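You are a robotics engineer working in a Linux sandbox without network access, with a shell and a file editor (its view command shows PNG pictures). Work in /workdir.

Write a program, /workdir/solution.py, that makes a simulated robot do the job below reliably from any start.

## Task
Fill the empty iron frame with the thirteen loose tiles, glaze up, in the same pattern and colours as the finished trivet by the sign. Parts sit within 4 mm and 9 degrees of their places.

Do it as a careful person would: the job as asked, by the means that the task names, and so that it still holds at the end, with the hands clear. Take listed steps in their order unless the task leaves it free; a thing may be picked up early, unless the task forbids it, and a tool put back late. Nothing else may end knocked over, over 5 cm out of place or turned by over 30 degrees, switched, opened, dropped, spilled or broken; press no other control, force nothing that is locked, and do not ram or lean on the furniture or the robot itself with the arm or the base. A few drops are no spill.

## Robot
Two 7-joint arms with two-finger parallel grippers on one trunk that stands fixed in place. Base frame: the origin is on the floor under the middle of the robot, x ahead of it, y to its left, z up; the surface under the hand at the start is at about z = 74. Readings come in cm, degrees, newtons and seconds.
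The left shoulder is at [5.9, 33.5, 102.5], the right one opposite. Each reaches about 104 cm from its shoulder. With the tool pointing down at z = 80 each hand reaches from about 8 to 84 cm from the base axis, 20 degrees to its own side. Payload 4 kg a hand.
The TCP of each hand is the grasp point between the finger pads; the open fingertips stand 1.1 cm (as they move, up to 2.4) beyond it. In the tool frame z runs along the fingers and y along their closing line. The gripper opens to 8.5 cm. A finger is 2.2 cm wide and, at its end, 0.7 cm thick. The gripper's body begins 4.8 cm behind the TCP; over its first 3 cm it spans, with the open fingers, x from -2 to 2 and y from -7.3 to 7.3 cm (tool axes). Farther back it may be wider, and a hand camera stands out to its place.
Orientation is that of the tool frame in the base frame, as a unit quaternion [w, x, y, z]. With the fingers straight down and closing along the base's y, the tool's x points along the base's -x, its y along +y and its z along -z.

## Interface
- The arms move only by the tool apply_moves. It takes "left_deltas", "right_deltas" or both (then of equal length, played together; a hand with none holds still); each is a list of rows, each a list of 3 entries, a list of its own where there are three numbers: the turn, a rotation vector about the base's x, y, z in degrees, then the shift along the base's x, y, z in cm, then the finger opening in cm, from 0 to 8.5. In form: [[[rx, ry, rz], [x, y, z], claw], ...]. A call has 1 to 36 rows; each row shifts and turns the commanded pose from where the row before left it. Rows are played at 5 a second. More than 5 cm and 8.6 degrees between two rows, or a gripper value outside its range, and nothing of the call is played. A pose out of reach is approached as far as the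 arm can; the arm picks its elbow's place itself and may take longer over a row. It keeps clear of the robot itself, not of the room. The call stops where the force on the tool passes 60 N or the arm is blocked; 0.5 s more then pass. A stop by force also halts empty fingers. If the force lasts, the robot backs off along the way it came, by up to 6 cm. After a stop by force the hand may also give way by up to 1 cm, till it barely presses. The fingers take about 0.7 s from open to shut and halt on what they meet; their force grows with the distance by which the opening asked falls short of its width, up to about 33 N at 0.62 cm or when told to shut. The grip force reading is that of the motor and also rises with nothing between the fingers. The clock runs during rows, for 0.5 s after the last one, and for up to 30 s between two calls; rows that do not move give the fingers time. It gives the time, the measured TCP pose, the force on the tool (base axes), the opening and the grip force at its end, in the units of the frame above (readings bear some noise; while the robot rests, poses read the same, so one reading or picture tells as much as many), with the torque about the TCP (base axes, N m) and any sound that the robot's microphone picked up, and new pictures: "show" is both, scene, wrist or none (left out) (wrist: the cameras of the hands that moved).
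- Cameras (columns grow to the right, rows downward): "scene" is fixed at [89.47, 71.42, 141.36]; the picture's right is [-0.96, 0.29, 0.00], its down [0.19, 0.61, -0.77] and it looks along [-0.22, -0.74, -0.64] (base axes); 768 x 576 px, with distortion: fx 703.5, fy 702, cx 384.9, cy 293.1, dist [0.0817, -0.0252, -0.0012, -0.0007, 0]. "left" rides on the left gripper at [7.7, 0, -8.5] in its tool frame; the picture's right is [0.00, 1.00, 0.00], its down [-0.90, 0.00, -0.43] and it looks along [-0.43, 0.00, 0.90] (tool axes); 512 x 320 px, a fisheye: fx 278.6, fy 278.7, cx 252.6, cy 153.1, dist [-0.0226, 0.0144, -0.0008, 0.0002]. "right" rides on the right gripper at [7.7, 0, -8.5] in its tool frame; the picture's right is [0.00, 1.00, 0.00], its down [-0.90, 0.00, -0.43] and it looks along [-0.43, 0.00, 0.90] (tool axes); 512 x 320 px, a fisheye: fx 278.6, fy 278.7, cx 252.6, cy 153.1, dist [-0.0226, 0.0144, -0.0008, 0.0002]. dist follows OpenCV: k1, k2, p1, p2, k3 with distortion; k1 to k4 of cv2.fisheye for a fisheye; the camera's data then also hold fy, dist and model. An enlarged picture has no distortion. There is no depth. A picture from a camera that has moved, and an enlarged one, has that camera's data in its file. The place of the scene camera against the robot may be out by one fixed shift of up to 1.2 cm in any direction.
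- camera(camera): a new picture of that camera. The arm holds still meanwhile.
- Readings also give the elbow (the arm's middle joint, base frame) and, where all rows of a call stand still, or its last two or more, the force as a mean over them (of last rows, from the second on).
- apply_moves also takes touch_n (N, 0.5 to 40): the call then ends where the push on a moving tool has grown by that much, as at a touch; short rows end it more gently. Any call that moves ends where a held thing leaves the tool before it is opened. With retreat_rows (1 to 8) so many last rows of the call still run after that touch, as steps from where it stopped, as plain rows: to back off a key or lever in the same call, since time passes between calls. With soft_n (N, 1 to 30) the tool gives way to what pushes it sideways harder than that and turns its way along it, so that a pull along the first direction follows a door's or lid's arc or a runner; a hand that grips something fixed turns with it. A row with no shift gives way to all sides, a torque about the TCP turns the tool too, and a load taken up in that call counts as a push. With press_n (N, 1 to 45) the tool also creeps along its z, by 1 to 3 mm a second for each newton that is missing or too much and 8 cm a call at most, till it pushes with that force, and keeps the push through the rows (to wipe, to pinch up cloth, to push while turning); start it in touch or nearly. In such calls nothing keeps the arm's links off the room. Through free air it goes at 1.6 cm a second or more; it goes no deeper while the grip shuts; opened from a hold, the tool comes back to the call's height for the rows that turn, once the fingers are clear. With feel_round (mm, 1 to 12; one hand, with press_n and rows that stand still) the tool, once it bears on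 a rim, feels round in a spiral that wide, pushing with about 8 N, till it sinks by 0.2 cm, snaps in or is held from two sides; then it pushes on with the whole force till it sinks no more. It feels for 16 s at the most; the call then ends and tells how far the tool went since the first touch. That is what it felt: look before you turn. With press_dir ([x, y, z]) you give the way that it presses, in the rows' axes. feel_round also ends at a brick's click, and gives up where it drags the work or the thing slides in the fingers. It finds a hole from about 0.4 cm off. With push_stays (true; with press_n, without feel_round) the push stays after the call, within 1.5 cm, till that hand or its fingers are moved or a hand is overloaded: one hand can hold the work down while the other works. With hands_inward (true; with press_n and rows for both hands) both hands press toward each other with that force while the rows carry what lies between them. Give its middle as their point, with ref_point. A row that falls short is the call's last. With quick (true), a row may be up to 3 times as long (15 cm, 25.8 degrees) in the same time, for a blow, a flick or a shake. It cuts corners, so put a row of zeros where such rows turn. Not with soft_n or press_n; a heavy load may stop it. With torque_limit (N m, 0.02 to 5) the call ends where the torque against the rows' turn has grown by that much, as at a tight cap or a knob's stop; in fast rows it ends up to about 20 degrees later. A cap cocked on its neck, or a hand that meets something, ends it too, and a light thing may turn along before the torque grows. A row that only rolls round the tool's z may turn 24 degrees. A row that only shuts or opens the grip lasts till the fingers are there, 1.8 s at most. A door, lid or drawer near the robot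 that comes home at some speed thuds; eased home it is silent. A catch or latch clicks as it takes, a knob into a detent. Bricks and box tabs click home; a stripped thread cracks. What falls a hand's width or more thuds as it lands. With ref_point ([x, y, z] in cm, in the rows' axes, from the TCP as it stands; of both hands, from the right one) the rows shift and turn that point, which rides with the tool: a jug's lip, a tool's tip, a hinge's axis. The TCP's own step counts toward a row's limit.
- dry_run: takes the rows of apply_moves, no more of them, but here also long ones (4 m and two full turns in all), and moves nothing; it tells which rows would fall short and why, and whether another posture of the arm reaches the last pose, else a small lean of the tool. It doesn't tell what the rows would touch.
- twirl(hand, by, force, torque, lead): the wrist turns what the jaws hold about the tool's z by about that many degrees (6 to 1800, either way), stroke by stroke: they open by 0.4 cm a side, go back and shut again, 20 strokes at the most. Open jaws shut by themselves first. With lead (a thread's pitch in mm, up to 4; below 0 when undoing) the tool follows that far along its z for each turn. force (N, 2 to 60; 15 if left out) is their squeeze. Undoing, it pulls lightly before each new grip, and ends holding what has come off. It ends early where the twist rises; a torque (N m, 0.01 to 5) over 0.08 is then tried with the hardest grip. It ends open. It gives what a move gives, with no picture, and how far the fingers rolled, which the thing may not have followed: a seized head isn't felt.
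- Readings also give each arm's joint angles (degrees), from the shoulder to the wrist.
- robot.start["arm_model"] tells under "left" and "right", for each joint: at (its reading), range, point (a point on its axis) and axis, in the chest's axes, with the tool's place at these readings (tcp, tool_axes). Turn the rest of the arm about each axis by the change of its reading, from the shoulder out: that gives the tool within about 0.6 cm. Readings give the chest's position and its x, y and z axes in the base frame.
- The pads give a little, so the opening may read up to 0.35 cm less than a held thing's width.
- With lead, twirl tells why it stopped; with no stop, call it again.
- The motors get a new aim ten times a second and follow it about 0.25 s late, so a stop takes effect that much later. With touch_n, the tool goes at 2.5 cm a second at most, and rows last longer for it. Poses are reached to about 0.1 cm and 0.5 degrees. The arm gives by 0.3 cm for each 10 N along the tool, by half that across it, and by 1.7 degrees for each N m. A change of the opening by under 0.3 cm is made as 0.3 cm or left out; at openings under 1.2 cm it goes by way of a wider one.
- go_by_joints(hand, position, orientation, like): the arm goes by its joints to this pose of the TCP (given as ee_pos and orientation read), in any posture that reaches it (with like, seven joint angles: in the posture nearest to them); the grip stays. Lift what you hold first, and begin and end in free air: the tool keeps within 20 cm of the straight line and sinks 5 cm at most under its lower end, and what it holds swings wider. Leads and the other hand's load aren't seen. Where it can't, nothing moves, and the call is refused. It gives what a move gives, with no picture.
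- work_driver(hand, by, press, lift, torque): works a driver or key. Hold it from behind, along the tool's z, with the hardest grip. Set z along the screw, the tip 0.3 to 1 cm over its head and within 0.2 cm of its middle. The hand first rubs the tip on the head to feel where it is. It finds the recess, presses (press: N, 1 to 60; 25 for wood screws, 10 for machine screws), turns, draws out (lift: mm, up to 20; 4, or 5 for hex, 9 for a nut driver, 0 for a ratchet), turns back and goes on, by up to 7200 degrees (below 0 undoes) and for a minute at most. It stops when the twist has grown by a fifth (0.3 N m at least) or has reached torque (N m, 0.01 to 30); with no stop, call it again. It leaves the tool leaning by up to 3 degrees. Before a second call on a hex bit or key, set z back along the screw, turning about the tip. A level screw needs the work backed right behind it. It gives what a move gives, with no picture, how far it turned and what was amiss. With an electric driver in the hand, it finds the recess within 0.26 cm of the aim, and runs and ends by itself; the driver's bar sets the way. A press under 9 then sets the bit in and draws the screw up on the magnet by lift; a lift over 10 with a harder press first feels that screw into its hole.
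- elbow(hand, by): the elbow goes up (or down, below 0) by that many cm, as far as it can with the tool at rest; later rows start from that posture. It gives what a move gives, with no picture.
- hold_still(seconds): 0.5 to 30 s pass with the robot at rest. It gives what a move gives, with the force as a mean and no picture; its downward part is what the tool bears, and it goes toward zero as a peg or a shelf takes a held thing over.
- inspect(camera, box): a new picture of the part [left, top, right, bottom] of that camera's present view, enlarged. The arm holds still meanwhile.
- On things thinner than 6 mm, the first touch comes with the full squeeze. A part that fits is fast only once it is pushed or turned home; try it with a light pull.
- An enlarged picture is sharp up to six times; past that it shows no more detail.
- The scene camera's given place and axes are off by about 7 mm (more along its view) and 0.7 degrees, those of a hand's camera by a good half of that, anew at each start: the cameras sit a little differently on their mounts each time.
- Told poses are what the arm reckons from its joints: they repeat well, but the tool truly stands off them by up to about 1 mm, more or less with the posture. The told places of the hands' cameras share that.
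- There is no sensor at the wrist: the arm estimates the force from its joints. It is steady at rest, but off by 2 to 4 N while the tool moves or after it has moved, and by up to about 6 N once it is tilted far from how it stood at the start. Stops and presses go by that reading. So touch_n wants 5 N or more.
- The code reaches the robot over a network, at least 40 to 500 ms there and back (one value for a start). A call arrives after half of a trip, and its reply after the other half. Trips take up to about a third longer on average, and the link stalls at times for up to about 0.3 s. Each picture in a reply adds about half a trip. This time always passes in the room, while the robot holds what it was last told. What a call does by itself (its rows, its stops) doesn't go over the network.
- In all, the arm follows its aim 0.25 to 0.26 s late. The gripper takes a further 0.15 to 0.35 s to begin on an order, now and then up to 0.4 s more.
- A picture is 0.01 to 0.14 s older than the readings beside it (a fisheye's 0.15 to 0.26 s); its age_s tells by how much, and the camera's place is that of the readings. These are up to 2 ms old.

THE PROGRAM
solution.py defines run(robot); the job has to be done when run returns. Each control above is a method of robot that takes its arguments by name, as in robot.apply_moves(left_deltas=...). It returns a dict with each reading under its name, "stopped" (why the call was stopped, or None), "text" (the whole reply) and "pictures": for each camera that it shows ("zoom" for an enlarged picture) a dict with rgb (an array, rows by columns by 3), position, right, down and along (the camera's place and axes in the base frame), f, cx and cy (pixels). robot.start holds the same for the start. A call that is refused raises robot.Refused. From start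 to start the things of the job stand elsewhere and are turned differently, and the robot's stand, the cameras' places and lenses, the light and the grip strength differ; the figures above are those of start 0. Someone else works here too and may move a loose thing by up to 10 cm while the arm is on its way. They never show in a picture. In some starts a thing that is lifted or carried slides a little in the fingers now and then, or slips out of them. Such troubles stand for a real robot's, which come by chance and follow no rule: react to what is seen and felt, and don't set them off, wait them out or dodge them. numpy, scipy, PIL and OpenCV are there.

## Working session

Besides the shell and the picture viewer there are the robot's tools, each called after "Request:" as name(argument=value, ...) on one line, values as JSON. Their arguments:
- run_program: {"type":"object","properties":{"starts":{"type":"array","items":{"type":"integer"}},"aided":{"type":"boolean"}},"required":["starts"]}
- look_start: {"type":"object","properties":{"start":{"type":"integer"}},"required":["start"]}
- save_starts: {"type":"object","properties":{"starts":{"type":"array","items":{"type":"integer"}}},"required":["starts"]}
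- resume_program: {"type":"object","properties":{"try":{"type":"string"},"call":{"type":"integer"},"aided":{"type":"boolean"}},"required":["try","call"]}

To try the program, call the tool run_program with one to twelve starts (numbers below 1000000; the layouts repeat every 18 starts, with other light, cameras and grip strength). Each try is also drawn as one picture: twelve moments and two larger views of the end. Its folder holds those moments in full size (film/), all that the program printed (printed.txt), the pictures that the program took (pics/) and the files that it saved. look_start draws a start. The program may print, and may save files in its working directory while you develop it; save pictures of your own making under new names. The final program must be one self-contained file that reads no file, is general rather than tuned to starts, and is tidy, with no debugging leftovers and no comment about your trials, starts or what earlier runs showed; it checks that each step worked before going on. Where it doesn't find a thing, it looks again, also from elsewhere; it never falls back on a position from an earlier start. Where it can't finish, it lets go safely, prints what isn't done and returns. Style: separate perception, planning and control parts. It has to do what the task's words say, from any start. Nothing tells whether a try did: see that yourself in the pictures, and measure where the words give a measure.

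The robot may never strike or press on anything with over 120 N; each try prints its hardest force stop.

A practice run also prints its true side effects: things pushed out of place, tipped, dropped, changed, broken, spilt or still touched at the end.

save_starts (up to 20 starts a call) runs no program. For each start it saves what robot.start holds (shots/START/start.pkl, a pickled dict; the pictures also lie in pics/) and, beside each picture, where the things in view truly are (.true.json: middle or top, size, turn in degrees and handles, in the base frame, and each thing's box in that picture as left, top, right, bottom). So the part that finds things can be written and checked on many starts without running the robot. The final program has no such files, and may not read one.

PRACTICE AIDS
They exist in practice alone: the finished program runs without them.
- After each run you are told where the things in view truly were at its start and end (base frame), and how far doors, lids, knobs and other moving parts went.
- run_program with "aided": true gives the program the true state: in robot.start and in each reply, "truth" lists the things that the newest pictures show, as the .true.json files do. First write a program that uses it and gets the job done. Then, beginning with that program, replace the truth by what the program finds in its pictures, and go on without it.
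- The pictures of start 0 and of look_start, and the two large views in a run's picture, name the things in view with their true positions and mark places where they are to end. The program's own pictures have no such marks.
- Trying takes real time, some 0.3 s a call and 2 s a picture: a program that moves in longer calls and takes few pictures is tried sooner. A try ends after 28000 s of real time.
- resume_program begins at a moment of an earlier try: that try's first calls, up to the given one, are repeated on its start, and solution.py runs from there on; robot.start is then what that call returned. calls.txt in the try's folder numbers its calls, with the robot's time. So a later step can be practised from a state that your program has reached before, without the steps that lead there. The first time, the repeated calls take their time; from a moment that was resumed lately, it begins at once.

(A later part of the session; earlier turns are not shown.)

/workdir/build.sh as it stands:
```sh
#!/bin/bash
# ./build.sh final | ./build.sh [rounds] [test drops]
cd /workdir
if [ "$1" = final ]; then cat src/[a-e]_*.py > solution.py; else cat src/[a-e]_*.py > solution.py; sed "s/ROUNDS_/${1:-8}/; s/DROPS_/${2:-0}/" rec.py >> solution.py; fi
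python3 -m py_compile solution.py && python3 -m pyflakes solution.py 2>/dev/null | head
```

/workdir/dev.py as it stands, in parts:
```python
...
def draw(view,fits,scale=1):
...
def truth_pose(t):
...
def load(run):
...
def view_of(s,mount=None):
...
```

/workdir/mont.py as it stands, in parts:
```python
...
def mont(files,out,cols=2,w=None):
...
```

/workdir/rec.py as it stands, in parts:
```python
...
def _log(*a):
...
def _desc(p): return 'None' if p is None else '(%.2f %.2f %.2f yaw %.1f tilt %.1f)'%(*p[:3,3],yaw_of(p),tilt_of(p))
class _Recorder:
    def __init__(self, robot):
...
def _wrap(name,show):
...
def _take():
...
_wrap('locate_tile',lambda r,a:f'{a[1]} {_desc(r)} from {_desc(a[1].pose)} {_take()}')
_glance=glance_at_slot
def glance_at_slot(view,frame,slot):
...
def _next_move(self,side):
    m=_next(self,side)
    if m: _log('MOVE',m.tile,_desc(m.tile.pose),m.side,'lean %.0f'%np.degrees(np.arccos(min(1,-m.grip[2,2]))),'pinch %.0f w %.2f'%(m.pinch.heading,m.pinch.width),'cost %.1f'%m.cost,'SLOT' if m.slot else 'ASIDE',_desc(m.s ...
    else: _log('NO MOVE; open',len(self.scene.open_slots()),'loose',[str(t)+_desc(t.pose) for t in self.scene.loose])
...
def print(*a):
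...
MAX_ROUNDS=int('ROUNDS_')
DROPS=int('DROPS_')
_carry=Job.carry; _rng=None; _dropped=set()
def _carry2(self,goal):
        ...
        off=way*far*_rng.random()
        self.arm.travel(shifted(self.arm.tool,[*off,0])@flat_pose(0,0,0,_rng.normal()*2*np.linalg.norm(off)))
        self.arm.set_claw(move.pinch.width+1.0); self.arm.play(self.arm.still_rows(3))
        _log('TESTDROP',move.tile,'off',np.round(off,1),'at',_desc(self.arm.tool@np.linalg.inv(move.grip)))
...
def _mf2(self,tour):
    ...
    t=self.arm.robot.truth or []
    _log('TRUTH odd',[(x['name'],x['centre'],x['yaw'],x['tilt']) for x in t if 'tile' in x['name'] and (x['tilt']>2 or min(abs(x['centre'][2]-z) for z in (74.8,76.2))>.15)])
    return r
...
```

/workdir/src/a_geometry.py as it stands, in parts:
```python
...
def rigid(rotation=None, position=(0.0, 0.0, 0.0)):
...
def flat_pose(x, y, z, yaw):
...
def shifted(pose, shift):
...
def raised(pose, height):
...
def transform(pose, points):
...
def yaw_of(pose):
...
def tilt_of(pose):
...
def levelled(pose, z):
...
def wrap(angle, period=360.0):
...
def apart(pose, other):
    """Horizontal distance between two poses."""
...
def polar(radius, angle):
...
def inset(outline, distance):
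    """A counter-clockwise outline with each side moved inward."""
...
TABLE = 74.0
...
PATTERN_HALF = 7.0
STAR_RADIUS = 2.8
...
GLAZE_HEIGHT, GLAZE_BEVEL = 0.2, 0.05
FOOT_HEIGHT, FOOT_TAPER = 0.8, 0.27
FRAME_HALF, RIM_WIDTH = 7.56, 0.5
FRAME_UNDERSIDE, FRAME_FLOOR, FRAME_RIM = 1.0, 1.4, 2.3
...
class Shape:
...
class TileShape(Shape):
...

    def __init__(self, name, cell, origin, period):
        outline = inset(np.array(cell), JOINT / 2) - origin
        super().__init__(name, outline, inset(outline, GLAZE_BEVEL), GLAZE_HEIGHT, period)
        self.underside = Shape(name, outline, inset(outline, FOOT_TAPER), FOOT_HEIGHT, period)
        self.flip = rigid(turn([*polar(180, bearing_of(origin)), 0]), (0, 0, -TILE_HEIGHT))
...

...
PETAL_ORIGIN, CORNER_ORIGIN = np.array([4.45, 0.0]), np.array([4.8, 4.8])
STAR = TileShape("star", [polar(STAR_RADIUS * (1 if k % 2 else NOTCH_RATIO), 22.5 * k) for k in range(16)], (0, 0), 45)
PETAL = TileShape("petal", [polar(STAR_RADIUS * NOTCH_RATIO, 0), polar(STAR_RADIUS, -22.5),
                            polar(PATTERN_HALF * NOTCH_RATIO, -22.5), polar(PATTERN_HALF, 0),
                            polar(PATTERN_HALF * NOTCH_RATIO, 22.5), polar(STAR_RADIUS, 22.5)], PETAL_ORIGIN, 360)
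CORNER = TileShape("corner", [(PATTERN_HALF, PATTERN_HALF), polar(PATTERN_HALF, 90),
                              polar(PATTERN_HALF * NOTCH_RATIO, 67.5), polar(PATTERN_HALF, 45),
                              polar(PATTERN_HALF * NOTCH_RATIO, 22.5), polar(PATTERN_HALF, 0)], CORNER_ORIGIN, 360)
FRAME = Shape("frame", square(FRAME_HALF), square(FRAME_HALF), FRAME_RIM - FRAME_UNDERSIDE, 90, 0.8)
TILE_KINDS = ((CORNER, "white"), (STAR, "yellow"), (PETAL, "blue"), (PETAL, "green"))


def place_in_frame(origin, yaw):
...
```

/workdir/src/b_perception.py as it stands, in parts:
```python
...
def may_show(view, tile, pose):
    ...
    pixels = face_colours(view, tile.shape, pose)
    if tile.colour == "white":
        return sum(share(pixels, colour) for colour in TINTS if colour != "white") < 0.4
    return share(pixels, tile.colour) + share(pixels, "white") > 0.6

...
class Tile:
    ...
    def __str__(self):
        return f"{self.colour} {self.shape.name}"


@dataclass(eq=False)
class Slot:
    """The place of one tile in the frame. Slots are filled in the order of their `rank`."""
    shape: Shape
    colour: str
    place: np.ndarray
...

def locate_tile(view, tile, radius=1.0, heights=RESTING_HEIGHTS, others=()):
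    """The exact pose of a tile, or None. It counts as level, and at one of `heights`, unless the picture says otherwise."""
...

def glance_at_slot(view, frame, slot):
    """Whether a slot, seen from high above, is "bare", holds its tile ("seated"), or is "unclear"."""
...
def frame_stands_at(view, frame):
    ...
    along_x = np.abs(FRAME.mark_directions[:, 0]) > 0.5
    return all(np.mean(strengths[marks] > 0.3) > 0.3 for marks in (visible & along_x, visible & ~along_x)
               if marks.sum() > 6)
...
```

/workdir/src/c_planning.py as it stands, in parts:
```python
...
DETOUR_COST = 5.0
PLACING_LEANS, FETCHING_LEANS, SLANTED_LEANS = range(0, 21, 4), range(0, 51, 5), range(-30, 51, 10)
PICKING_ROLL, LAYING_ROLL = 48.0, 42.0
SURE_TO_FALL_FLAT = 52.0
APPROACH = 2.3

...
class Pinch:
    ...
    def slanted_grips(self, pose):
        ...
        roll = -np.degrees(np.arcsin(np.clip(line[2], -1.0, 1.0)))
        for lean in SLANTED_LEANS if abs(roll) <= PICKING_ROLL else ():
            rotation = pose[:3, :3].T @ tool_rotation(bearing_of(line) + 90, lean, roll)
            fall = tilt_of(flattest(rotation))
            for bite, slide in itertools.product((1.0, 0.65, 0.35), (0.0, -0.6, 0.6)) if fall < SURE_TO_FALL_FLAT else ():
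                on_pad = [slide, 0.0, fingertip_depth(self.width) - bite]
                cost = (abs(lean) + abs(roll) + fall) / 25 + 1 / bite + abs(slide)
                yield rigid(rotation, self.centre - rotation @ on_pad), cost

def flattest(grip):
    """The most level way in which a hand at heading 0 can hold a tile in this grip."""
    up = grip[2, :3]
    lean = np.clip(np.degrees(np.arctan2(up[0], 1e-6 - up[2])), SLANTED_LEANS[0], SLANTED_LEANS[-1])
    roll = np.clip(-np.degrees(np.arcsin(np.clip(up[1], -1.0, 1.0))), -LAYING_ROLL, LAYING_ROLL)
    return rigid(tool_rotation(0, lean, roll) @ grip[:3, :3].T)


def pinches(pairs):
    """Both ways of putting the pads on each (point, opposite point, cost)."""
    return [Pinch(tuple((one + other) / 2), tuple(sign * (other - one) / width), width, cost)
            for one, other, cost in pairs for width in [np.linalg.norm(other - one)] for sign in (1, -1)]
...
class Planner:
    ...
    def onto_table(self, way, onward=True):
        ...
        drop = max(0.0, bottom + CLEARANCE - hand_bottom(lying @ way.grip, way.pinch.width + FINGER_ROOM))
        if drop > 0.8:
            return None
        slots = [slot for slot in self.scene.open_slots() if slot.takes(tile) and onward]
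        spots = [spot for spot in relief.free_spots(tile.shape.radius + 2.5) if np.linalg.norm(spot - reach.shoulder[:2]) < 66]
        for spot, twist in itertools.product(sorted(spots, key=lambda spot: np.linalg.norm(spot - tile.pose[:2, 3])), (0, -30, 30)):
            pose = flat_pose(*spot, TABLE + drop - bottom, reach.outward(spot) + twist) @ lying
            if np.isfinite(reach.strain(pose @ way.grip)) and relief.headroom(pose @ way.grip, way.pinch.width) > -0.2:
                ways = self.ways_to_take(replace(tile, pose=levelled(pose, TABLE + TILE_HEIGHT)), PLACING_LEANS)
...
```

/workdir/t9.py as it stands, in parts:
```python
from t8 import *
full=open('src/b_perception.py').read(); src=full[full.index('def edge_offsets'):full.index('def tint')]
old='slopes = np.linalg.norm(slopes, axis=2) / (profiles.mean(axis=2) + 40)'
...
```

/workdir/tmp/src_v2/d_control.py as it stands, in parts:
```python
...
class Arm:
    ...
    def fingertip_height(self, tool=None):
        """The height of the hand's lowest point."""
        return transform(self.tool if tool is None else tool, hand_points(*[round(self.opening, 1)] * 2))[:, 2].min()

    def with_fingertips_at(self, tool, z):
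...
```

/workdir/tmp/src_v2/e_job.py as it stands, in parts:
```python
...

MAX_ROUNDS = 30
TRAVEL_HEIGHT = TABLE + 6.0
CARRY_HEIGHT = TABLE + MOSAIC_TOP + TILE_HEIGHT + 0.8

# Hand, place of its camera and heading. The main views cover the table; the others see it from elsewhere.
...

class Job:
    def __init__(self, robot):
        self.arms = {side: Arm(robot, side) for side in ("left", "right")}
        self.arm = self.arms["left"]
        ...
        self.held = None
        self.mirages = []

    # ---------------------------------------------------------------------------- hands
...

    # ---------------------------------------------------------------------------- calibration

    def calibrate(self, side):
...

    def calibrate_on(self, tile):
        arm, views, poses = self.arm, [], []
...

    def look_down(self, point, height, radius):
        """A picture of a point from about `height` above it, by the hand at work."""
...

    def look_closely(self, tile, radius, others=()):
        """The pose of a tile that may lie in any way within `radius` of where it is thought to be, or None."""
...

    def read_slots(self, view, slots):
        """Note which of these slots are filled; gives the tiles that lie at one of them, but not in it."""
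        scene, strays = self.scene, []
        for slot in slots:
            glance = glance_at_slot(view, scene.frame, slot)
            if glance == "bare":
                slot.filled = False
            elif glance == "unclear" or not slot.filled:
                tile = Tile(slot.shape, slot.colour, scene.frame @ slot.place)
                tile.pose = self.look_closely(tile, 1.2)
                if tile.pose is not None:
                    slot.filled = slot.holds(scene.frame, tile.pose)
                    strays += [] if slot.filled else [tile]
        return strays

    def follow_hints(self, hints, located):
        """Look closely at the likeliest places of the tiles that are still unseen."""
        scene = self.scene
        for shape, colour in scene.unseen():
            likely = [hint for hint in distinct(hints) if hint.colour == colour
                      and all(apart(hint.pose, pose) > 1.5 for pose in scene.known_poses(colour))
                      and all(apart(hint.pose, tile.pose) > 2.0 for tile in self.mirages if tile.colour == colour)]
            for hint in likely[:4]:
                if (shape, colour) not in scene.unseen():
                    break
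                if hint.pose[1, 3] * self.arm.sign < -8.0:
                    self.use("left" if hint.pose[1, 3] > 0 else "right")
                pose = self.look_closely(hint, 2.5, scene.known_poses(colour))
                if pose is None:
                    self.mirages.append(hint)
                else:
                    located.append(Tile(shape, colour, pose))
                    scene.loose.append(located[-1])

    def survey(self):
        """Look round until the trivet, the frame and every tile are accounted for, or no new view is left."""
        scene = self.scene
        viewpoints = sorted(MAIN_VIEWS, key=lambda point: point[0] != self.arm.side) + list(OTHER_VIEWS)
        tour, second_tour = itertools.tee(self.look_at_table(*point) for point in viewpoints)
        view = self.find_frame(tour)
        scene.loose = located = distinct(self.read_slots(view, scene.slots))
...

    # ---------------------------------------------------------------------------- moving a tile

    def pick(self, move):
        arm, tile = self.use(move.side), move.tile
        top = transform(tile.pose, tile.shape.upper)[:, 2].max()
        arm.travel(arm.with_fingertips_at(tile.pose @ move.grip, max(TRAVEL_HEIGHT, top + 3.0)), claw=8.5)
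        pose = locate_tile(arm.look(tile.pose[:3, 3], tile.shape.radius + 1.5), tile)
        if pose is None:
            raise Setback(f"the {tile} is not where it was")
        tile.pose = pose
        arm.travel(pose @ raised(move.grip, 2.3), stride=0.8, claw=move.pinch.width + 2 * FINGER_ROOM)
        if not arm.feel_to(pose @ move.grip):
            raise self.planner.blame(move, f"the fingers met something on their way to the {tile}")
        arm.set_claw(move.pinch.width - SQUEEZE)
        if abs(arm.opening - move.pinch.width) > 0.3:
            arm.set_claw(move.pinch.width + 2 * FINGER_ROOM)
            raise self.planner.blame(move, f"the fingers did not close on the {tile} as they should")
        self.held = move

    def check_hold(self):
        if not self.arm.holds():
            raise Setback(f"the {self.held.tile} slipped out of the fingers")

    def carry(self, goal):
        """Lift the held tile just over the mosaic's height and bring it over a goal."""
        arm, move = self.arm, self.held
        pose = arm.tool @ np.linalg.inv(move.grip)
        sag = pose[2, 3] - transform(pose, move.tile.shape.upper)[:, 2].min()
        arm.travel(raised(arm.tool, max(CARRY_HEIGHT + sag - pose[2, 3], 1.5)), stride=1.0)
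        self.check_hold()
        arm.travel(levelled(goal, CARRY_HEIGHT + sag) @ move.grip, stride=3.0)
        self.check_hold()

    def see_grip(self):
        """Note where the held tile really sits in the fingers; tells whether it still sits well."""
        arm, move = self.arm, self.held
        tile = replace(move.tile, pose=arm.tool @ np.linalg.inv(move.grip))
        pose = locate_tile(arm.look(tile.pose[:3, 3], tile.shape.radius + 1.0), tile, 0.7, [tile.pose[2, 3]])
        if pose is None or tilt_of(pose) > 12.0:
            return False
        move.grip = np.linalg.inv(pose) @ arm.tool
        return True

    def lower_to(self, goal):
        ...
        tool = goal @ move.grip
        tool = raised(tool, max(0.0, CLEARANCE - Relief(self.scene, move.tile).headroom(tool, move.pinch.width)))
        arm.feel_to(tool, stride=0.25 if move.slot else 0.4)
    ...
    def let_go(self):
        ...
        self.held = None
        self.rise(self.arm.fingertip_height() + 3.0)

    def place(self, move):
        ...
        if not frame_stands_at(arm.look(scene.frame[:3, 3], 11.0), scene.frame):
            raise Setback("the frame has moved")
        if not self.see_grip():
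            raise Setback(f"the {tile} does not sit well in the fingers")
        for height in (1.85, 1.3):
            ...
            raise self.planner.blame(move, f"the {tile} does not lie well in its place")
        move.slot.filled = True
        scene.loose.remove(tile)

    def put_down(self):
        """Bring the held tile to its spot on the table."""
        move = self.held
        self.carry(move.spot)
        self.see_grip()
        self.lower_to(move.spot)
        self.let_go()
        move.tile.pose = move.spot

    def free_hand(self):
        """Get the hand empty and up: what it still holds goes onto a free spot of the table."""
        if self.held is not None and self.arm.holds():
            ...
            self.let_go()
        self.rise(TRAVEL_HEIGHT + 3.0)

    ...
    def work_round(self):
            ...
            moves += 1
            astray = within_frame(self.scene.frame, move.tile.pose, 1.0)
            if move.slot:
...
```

View /workdir/tmp/m.png

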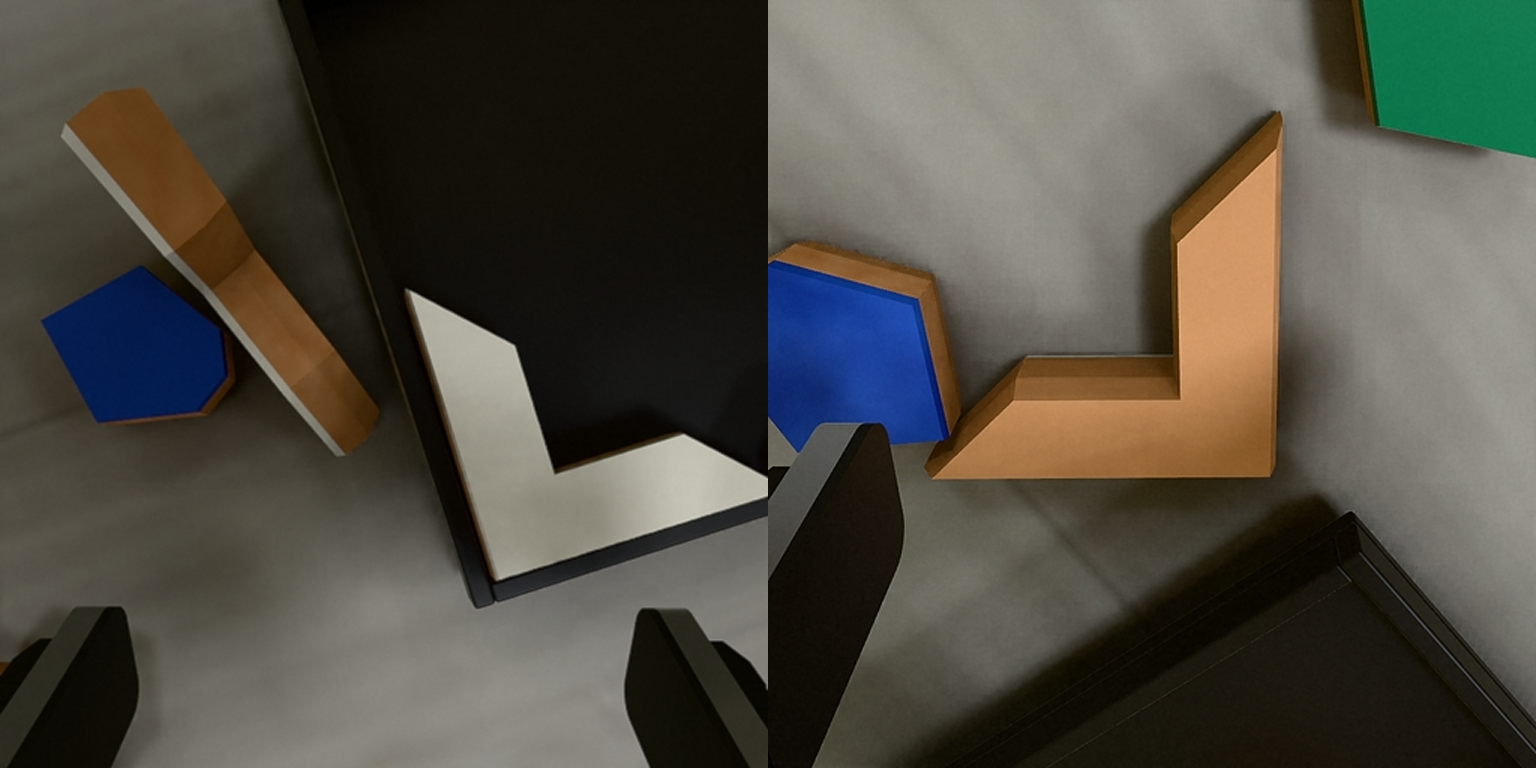

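```bash
cd /workdir && python3 - <<'EOF'
p='src/a_geometry.py'; s=open(p).read()
s=s.replace('FOOT_HEIGHT, FOOT_TAPER = 0.8, 0.27\n','FOOT_HEIGHT = 0.8\n')
s=s.replace('def __init__(self, name, cell, origin, period):','def __init__(self, name, cell, origin, period, taper):').replace('inset(outline, FOOT_TAPER)','inset(outline, taper)')
old=s[s.index('STAR = TileShape('):s.index('FRAME = Shape(')]
new='''STAR = TileShape("star", [polar(STAR_RADIUS * (1 if k % 2 else NOTCH_RATIO), 22.5 * k) for k in range(16)],
                 origin=(0.0, 0.0), period=45, taper=0.25)
PETAL = TileShape("petal", [polar(STAR_RADIUS * NOTCH_RATIO, 0), polar(STAR_RADIUS, -22.5),
                            polar(PATTERN_HALF * NOTCH_RATIO, -22.5), polar(PATTERN_HALF, 0),
                            polar(PATTERN_HALF * NOTCH_RATIO, 22.5), polar(STAR_RADIUS, 22.5)],
                  origin=PETAL_ORIGIN, period=360, taper=0.25)
CORNER = TileShape("corner", [(PATTERN_HALF, PATTERN_HALF), polar(PATTERN_HALF, 90),
                              polar(PATTERN_HALF * NOTCH_RATIO, 67.5), polar(PATTERN_HALF, 45),
                              polar(PATTERN_HALF * NOTCH_RATIO, 22.5), polar(PATTERN_HALF, 0)],
                   origin=CORNER_ORIGIN, period=360, taper=0.12)
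'''
s=s.replace(old,new)
open(p,'w').write(s)

p='src/b_perception.py'; s=open(p).read()
old=s[s.index('def locate_tile('):s.index('def glance_at_slot(')]
new='''def level_if_likely(view, free, guess, heights=RESTING_HEIGHTS):
    """The pose of a free fit, made level, and set at one of `heights`, unless the picture says otherwise."""
    level = max((fit_outline(view, free.shape, pose, LEVEL) for pose in (levelled(free.pose, free.pose[2, 3]), guess)
                 if tilt_of(pose) < 2.0), key=lambda fit: fit.support)
    if level.support < free.support - 0.1 / free.seen ** 2 or apart(level.pose, free.pose) > 1.0 or tilt_of(free.pose) > 30:
        return free.pose
    doubt = 0.017 * np.linalg.norm(level.pose[:3, 3] - view.pose[:3, 3])
    return view.settled(level.pose, next((z for z in heights if abs(z - level.pose[2, 3]) < doubt), level.pose[2, 3]))


def locate_tile(view, tile, radius=1.0, heights=RESTING_HEIGHTS, others=()):
    """The exact pose of a tile whose glaze shows, or None."""
    free = fit_tile(view, tile, radius, others)
    if free.support < 0.75:
        return None
    pose = alike(tile.shape, level_if_likely(view, free, tile.pose, heights), tile.pose)
    return pose if tile.shape.bottom(pose) > TABLE - 0.7 else None


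def find_by_either_face(view, tile, radius, others):
    """Scored poses of a tile that may stand on edge or lie face down."""
    found = []
    for face, to_glaze in ((tile, np.eye(4)), (Tile(tile.shape.underside, "clay", tile.pose), tile.shape.flip)):
        fit = fit_tile(view, face, radius, others)
        if fit.support > 0.7:
            pose = level_if_likely(view, fit, fit.pose) @ to_glaze
            found.append(replace(tile, pose=pose, score=fit.support * min(fit.seen + 0.25, 1.0)))
    return [tile for tile in found if tile.shape.bottom(tile.pose) > TABLE - 1.0]


'''
s=s.replace(old,new)
s=s.replace('''    if tile.colour == "white":
        return sum(''','''    if tile.colour == "clay":
        return share(pixels, "clay") > 0.6 and share(pixels, "yellow") < 0.4
    if tile.colour == "white":
        return sum(''')
open(p,'w').write(s)

p='src/c_planning.py'; s=open(p).read()
s=s.replace('range(-30, 51, 10)','range(-50, 61, 10)').replace('SURE_TO_FALL_FLAT = 52.0\n','FALLS_FLAT, STANDS_ON_EDGE = 52.0, 82.0\n')
s=s.replace('''        for lean in SLANTED_LEANS if abs(roll)''','''        steepest = STANDS_ON_EDGE if tilt_of(pose) > 120 else FALLS_FLAT
        for lean in SLANTED_LEANS if abs(roll)''')
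s=s.replace('if fall < SURE_TO_FALL_FLAT else','if fall < steepest else')
old=s[s.index('def flattest('):s.index('def pinches(')]
new='''def flattest(grip):
    """The most level way in which a hand at heading 0 holds a tile in this grip; it leans far only where it must."""
    up = grip[2, :3]
    lean = np.degrees(np.arctan2(up[0], 1e-6 - up[2]))
    roll = np.clip(-np.degrees(np.arcsin(np.clip(up[1], -1.0, 1.0))), -LAYING_ROLL, LAYING_ROLL)
    easy, far = (rigid(tool_rotation(0, np.clip(lean, *limits), roll) @ grip[:3, :3].T)
                 for limits in ((-20, 50), (SLANTED_LEANS[0], SLANTED_LEANS[-1])))
    return easy if tilt_of(easy) < FALLS_FLAT else far


'''
s=s.replace(old,new)
s=s.replace('''cost = (abs(lean) + abs(roll) + fall) / 25 + 1 / bite + abs(slide)''','''cost = (lean / 30) ** 2 + (abs(roll) + fall) / 25 + 1 / bite + abs(slide)''')
old=s[s.index('        spots = [spot for spot in relief.free_spots'):s.index('            pose = flat_pose(*spot, TABLE + drop')]
new='''        spots = [spot for spot in relief.free_spots(tile.shape.radius + 2.5) if np.linalg.norm(spot - reach.shoulder[:2]) < 66]
        spots.sort(key=lambda spot: np.linalg.norm(spot - tile.pose[:2, 3]))
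        for spot, twist in itertools.product(spots, (0, -30, 30, -70, 70)):
'''
s=s.replace(old,new)
s=s.replace('if drop > 0.8:','if drop > 1.0:')
open(p,'w').write(s)

p='src/e_job.py'; s=open(p).read()
s=s.replace('''CARRY_HEIGHT = TABLE + MOSAIC_TOP + TILE_HEIGHT + 0.8
''','''CARRY_ROOM = 0.8
''')
s=s.replace('''

class Job:''','''# Turn from the outward heading, lean, and how far along that heading the camera stands from a place.
SIDE_VIEWS = ((0, 25, -2), (90, 0, 14), (-90, 0, 14), (0, 40, -14), (0, 0, 12))


class Job:''')
s=s.replace('        self.mirages = []\n','        self.undisturbed = True\n')
old=s[s.index('    def look_down('):s.index('    def look_closely(')]
new='''    def look_down(self, point, height, radius, twist=0, lean=25, out=-2):
        """A picture of a point by the hand at work, from `height` above it and as near the given place as it reaches."""
        arm = self.arm
        outward = arm.reach.outward(point)
        for back in range(0, 18, 2):
            offset = np.append(polar(out, outward + twist) - polar(back, outward), height)
            tool = tool_for_eye(point + offset, outward + twist, lean)
            if arm.reach.stretch(tool) < SURE_REACH:
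                break
        arm.travel(tool, claw=8.5)
        return arm.look(point, radius)

'''
s=s.replace(old,new)
s=s.replace('''    def calibrate_on(''','''    def calibrate_on(''')
s=s.replace('''    # ---------------------------------------------------------------------------- calibration
''','''    def use_for(self, point):
        """Go on with the same arm, unless a point lies well on the other one's side."""
        return self.use(self.arm.side if point[1] * self.arm.sign > -8.0 else "left" if point[1] > 0 else "right")

    # ---------------------------------------------------------------------------- calibration
''')
old=s[s.index('    def read_slots('):s.index('    # ---------------------------------------------------------------------------- moving a tile')]
new='''    def read_slots(self, view, slots):
        """Note which of these slots are filled; gives the tiles that lie at one of them, but not in it."""
        scene, strays = self.scene, []
        for slot in slots:
            glance = glance_at_slot(view, scene.frame, slot)
            if glance == "bare":
                slot.filled = False
            elif glance == "unclear" or not slot.filled:
                tile = Tile(slot.shape, slot.colour, scene.frame @ slot.place)
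                tile.pose = self.look_closely(tile, 1.2)
                if tile.pose is not None and tile.pose[2, 3] > TABLE + MOSAIC_TOP - 0.4:
                    slot.filled = slot.holds(scene.frame, tile.pose)
                    strays += [] if slot.filled else [tile]
        return strays

    def in_reach(self, pose):
        return (any(arm.reach.covers(pose[:3, 3]) for arm in self.arms.values())
                and not within_frame(self.scene.trivet, pose, 1.5))

    def follow_hints(self, hints, tried):
        """Look closely at the likeliest sightings of the kinds of tile that are still unseen."""
        scene = self.scene
        for shape, colour in scene.unseen():
            for hint in [hint for hint in distinct(hints) if hint.colour == colour]:
                known = scene.known_poses(colour)
                if (shape, colour) not in scene.unseen() or len(tried) > MAX_HINTS:
                    break
                if all(apart(hint.pose, pose) > 1.5 for pose in known + [tile.pose for tile in tried if tile.colour == colour]):
                    self.use_for(hint.pose[:3, 3])
                    pose = self.look_closely(hint, 2.5, known)
                    if pose is None:
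                        tried.append(hint)
                    else:
                        scene.loose.append(Tile(shape, colour, pose))

    def follow_clay(self, patches):
        """Look from all sides at the largest patches of bare clay, for unseen tiles that stand on edge or lie face down."""
        scene = self.scene
        tried = [tile.pose for tile in scene.loose if tilt_of(tile.pose) > LEVEL_TILT]
        for _, place in sorted(patches, key=lambda patch: -patch[0]):
            if scene.unseen() and self.in_reach(place) and all(apart(place, pose) > 4.0 for pose in tried):
                tried.append(place)
                self.use_for(place[:3, 3])
                found = []
                for twist, lean, out in SIDE_VIEWS:
                    view = self.look_down(place[:3, 3], 18.0, 7.0, twist, lean, out)
                    found += [tile for shape, colour in scene.unseen() for tile in
                              find_by_either_face(view, Tile(shape, colour, place), 3.5, scene.known_poses(colour))]
                    if any(tile.score > 0.9 for tile in found):
                        break
                scene.loose += sorted(found, key=lambda tile: tile.score)[-1:]

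    def survey(self):
        """Look round until the trivet, the frame and every tile are accounted for, or no new view is left."""
        scene = self.scene
        viewpoints = sorted(MAIN_VIEWS, key=lambda point: point[0] != self.arm.side) + list(OTHER_VIEWS)
        tour, second_tour = itertools.tee(self.look_at_table(*point) for point in viewpoints)
        view = self.find_frame(tour)
        earlier = [tile for tile in scene.loose if not scene.is_astray(tile)]
        scene.loose = distinct(self.read_slots(view, scene.slots))
        if not scene.open_slots():
            return
        hints, tried = sight_tiles(view, raised(scene.frame, MOSAIC_TOP - FRAME_RIM + 0.4), 10.0, 0.15), []
        patches = sight_clay(view)
        for count, (view, tiles) in enumerate(second_tour, 1):
            self.note_trivet(view, tiles)
            tiles = [tile for tile in tiles if self.in_reach(tile.pose)]
            hints, patches = sorted(hints + tiles, key=lambda tile: -tile.score), patches + sight_clay(view)
            scene.loose = distinct(scene.loose + [tile for tile in tiles if tile.score > SURE_SCORE and not scene.is_astray(tile)
                                                  and (self.undisturbed or any(map(tile.lies_as, earlier)))])
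            if count >= len(MAIN_VIEWS):
                self.follow_hints(hints, tried)
            if count in (len(MAIN_VIEWS), len(viewpoints)):
                self.follow_clay(patches)
            if not scene.unseen():
                return

'''
s=s.replace(old,new)
s=s.replace('MAX_ROUNDS = 30\n','MAX_ROUNDS, MAX_HINTS = 30, 6\n')
old=s[s.index('    def pick('):s.index('    def see_grip(')]
new='''    def pick(self, move):
        arm, tile = self.use(move.side), move.tile
        self.scene.loose.remove(tile)
        self.undisturbed = False
        height = max(TRAVEL_HEIGHT, Relief(self.scene).heights.max() + 2.0, tile.shape.top(tile.pose) + 3.0)
        self.rise(height)
        arm.travel(arm.with_fingertips_at(backed_off(tile.pose @ move.grip, APPROACH), height), claw=8.5)
        level = tilt_of(tile.pose) < LEVEL_TILT
        if level:
            pose = locate_tile(arm.look(tile.pose[:3, 3], tile.shape.radius + 1.5), tile)
            if pose is None or not tile.lies_as(replace(tile, pose=pose), 1.5):
                raise Setback(f"the {tile} does not lie as it did")
            tile.pose = pose
        tool, opening = tile.pose @ move.grip, move.pinch.width + 2 * FINGER_ROOM
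        arm.travel(backed_off(tool, APPROACH), stride=0.8, claw=opening)
        reached = arm.feel_to(tool)
        if reached:
            arm.set_claw(move.pinch.width - SQUEEZE)
        if not reached or abs(arm.opening - move.pinch.width) > (0.3 if level else 0.39):
            arm.set_claw(opening)
            self.withdraw()
            raise self.planner.blame(move, f"the fingers did not get hold of the {tile}")
        self.held = move

    def withdraw(self):
        self.arm.travel(backed_off(self.arm.tool, 3.0), stride=1.5)

    def check_hold(self):
        if not self.arm.holds():
            raise Setback(f"the {self.held.tile} slipped out of the fingers")

    def carry(self, goal):
        """Lift the held tile just over all else, higher if it is to swing, and bring it over a goal."""
        arm, move = self.arm, self.held
        start = arm.tool @ np.linalg.inv(move.grip)
        swing = np.degrees(np.arccos(np.clip(start[2, :3] @ goal[2, :3], -1.0, 1.0)))
        height = Relief(self.scene).heights.max() + CARRY_ROOM + 0.03 * swing
        start_rise, goal_rise = (height - min(move.tile.shape.bottom(pose), hand_bottom(pose @ move.grip, arm.opening))
                                 for pose in (start, goal))
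        arm.travel(raised(arm.tool, max(start_rise, 1.5)), stride=1.0)
        self.check_hold()
        arm.travel(raised(goal @ move.grip, goal_rise), stride=3.0)
        self.check_hold()

'''
s=s.replace(old,new)
s=s.replace('Relief(self.scene, move.tile).headroom(tool','Relief(self.scene).headroom(tool')
s=s.replace('''        self.rise(self.arm.fingertip_height() + 3.0)
''','''        self.withdraw()
''')
s=s.replace('''        move.slot.filled = True
        scene.loose.remove(tile)
''','''        move.slot.filled = True
''')
old=s[s.index('    def put_down('):s.index('    def free_hand(')]
new='''    def put_down(self):
        """Bring the held tile to its spot on the table."""
        move = self.held
        self.carry(move.spot)
        if tilt_of(move.spot) < LEVEL_TILT:
            self.see_grip()
        self.lower_to(move.spot)
        self.let_go()
        self.scene.loose.append(replace(move.tile, pose=move.spot))

'''
s=s.replace(old,new)
s=s.replace('astray = within_frame(self.scene.frame, move.tile.pose, 1.0)','astray = self.scene.is_astray(move.tile)')
s=s.replace('self.rise(TRAVEL_HEIGHT + 3.0)','self.rise(TRAVEL_HEIGHT + 5.0)')
open(p,'w').write(s)

p='src/b_perception.py'; s=open(p).read()
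s=s.replace('''        return f"{self.colour} {self.shape.name}"
''','''        return f"{self.colour} {self.shape.name}"

    def lies_as(self, other, distance=0.9):
        """Whether another sighting shows the same tile, level, in about the same place."""
        return (self.colour == other.colour and np.linalg.norm(self.pose[:3, 3] - other.pose[:3, 3]) < distance
                and abs(wrap(yaw_of(self.pose) - yaw_of(other.pose), self.shape.period)) < 12.0
                and tilt_of(other.pose) < LEVEL_TILT)
''')
open(p,'w').write(s)

p='src/d_control.py'; s=open(p).read()
s=s.replace('''        return transform(self.tool if tool is None else tool, hand_points(*[round(self.opening, 1)] * 2))[:, 2].min()
''','''        return hand_bottom(self.tool if tool is None else tool, self.opening)
''')
open(p,'w').write(s)
EOF
./build.sh 14 4; python3 t4.py | cut -c1-100 | sed -n '2p;4p;11p;12p;15p;17p'
```

```text
1 13 0 wL0 wL16 wR0 wR20 yR35> yR4 bR0 bR0 bL4 bL0 gL0 gL0 gR0 gR0 4.4s
3 13 0 wL0 wR0 wR12 wL30> wL12 yL25> yL0 bL0 bL0 bL4 bR0 gR0 gL0 gL4 gL8 4.2s
10 13 0 wL0 wL16 wR0 wR50> wR8 yR12 bR0 bL0 bL0 bL0 gL0 gL0 gL8 gR0 4.4s
11 13 0 wL0 wL8 wR0 wR40> wR12 yR16 bR0 bL0 bL0 bL0 gL0 gL4 gL4 gR0 4.2s
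14 13 0 wL0 wL16 wR0 wR30> wR8 yR16 bR0 bR16 bL0 bL8 gL0 gL8 gL12 gR0 4.8s
16 13 0 wL4 wR0 wL25> wL0 wR25> wR8 yR12 bR0 bR0 bL0 bL8 gL0 gL4 gL8 gR12 4.3s
```

```bash
cd /workdir && python3 - <<'EOF'
p='src/e_job.py'; s=open(p).read()
s=s.replace('''        if not reached or abs(arm.opening - move.pinch.width) > (0.3 if level else 0.39):
''','''        if not reached or not -0.35 < arm.opening - move.pinch.width < (0.3 if level else 0.8):
''')
open(p,'w').write(s)
p='rec.py'; s=open(p).read()
old=s[s.index("        self.arm.travel(shifted(self.arm.tool,[*off,0])"):s.index("        self.arm.set_claw(move.pinch.width+1.0)")]
new='''        tool=shifted(self.arm.tool,[*off,0])@flat_pose(0,0,0,_rng.normal()*2*np.linalg.norm(off))
        if _rng.random()<TUMBLE:
            self.arm.travel(raised(tool,5))
            tool=rigid(tool_rotation(-70*self.arm.sign,82),[tool[0,3]-3,tool[1,3],84.5])
            _log('TUMBLE')
        self.arm.travel(tool)
'''
s=s.replace(old,new).replace("DROPS=int('DROPS_')","DROPS=int('DROPS_'); TUMBLE=float('TUMBLE_')")
s=s.replace("_glance=glance_at_slot","""_wrap('find_by_either_face',lambda r,a:f'{a[1]} {[(_desc(t.pose),round(t.score,2)) for t in r]} from {_desc(a[1].pose)} {_take()[:0]}')
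_glance=glance_at_slot""")
s=s.replace("""'lean %.0f'%np.degrees(np.arccos(min(1,-m.grip[2,2]))),'pinch %.0f w %.2f'%(m.pinch.heading,m.pinch.width)""","""'hlr %s'%_hlr(m.tile.pose@m.grip),'w %.2f'%m.pinch.width""")
s=s.replace("'SLOT' if m.slot else 'ASIDE',_desc(m.spot))","'SLOT' if m.slot else 'ASIDE '+_hlr(m.spot@m.grip),_desc(m.spot))")
s=s.replace("class _Recorder:","""def _hlr(t): return '%.0f/%.0f/%.0f'%(heading_of(t),np.degrees(np.arctan2(t[2,0],-t[2,2])),-np.degrees(np.arcsin(t[2,1])))
class _Recorder:""")
s=s.replace("""    _log('TRUTH odd',""","""    _log('TRUTH odd',""")
open(p,'w').write(s)
s=open('build.sh').read().replace('s/DROPS_/${2:-0}/"','s/DROPS_/${2:-0}/; s/TUMBLE_/${3:-0}/"'); open('build.sh','w').write(s)
EOF
./build.sh 14 4 0.3; cat > t33.py <<'EOF'
from dev import *
import sys
tot=collections.Counter()
for run in sys.argv[1:]:
    S=load(run); fr=None
    for k,s in enumerate(S):
        if s['chain'][1]=='place' and s['f']<520:
            v=view_of(s); tf=[truth_pose(t)[1] for t in s['truth'] if t['name']=='empty iron frame']
            if not tf: continue
            tf=tf[0]; r=[frame_stands_at(v,shifted(tf,d)) for d in ([0,0,0],[1.2,0,0],[0,1.2,0],[-3,3,0],[5,0,0],[0,-7,0])]
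            tot['n']+=1
            for i,x in enumerate(r): tot[i]+=x
            if not r[0]: print(run,k)
print(tot)
EOF
python3 t33.py 009_start3 009_start5 009_start7 009_start9 009_start14 008_start0 008_start2
```

```text
009_start3 75
Counter({'n': 71, 0: 70, 1: 21, 4: 17, 3: 11, 2: 10, 5: 7})
```

```bash
cd /workdir && cat > t34.py <<'EOF'
from dev import *
import sys
rows=[]
for run in sys.argv[1:]:
    S=load(run)
    for k,s in enumerate(S):
        if s['chain'][1]=='place' and S[min(k+1,len(S)-1)]['chain'][1]=='see_grip':
            v=view_of(s); tf=[truth_pose(t)[1] for t in s['truth'] if t['name']=='empty iron frame']
            if not tf: continue
            points, _, _, st = edge_offsets(v, FRAME, tf[0], 0.5)
            vis = v.sees(points) & ~behind_mosaic(v, tf[0], points)
            ax = np.abs(FRAME.mark_directions[:, 0]) > 0.5
            r=[(int(m.sum()),round(float(np.mean(st[m]>.3)),2),round(float(np.mean(st[m]>.2)),2)) for m in (vis&ax,vis&~ax) if m.sum()>6]
            rows.append((min([x[1] for x in r],default=1),run,k,r))
rows.sort(); print(len(rows))
for r in rows[:12]: print(r)
_,run,k,_=rows[0]; ims=[]
for _,run,k,_ in rows[:3]:
    s=load(run)[k]; ims.append(draw(view_of(s),[Fit(FRAME,[truth_pose(t)[1] for t in s['truth'] if t['name']=='empty iron frame'][0])]))
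mont(ims,'tmp/m.png',3)
EOF
python3 t34.py 009_start3 009_start5 009_start7 009_start9 009_start14 009_start13 008_start0 008_start2 008_start1 008_start10
```

```text
97
(0.28, '009_start3', 75, [(18, 0.28, 0.94), (12, 0.92, 0.92)])
(0.33, '009_start7', 25, [(18, 0.33, 0.94), (14, 0.93, 1.0)])
(0.39, '009_start3', 66, [(18, 0.39, 0.5), (12, 0.75, 0.92)])
(0.39, '009_start9', 30, [(18, 0.39, 1.0), (13, 0.92, 1.0)])
(0.39, '009_start9', 43, [(18, 0.39, 0.89), (14, 1.0, 1.0)])
(0.44, '009_start9', 107, [(13, 0.92, 0.92), (18, 0.44, 1.0)])
(0.5, '008_start10', 43, [(18, 0.5, 1.0), (13, 0.85, 0.85)])
(0.5, '009_start13', 151, [(18, 0.5, 1.0), (15, 0.93, 0.93)])
(0.5, '009_start9', 48, [(18, 0.5, 1.0)])
(0.56, '008_start0', 33, [(18, 0.56, 0.89)])
(0.64, '008_start1', 30, [(14, 0.64, 1.0), (18, 1.0, 1.0)])
(0.67, '009_start7', 56, [(18, 0.67, 1.0), (16, 0.81, 0.81)])
```

View /workdir/tmp/m.png

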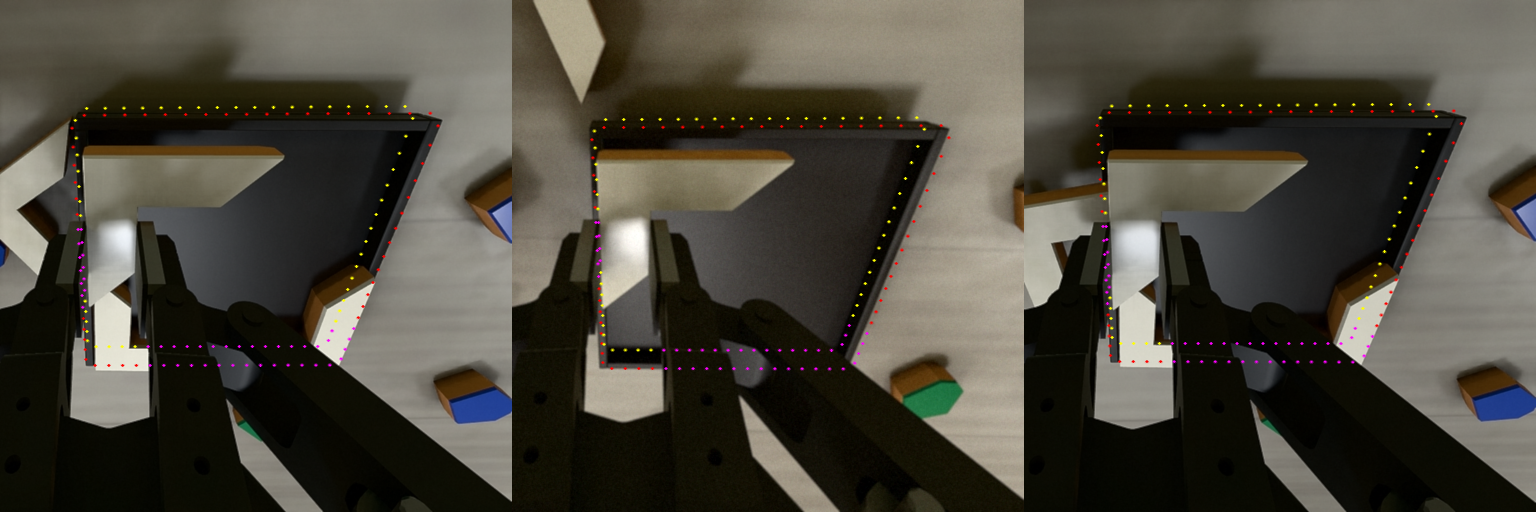

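```bash
cd /workdir && sed -i 's/np.mean(strengths\[marks\] > 0.3) > 0.3/np.mean(strengths[marks] > 0.2) > 0.3/' src/b_perception.py && sed -i 's/raise Setback("the frame has moved")/raise self.planner.blame(move, "the frame seems to have moved")/; s/raise Setback(f"the {tile} does not sit well in the fingers")/raise self.planner.blame(move, f"the {tile} does not sit well in the fingers")/' src/e_job.py && ./build.sh 14 4 0.3
```

```text
(no output)
```

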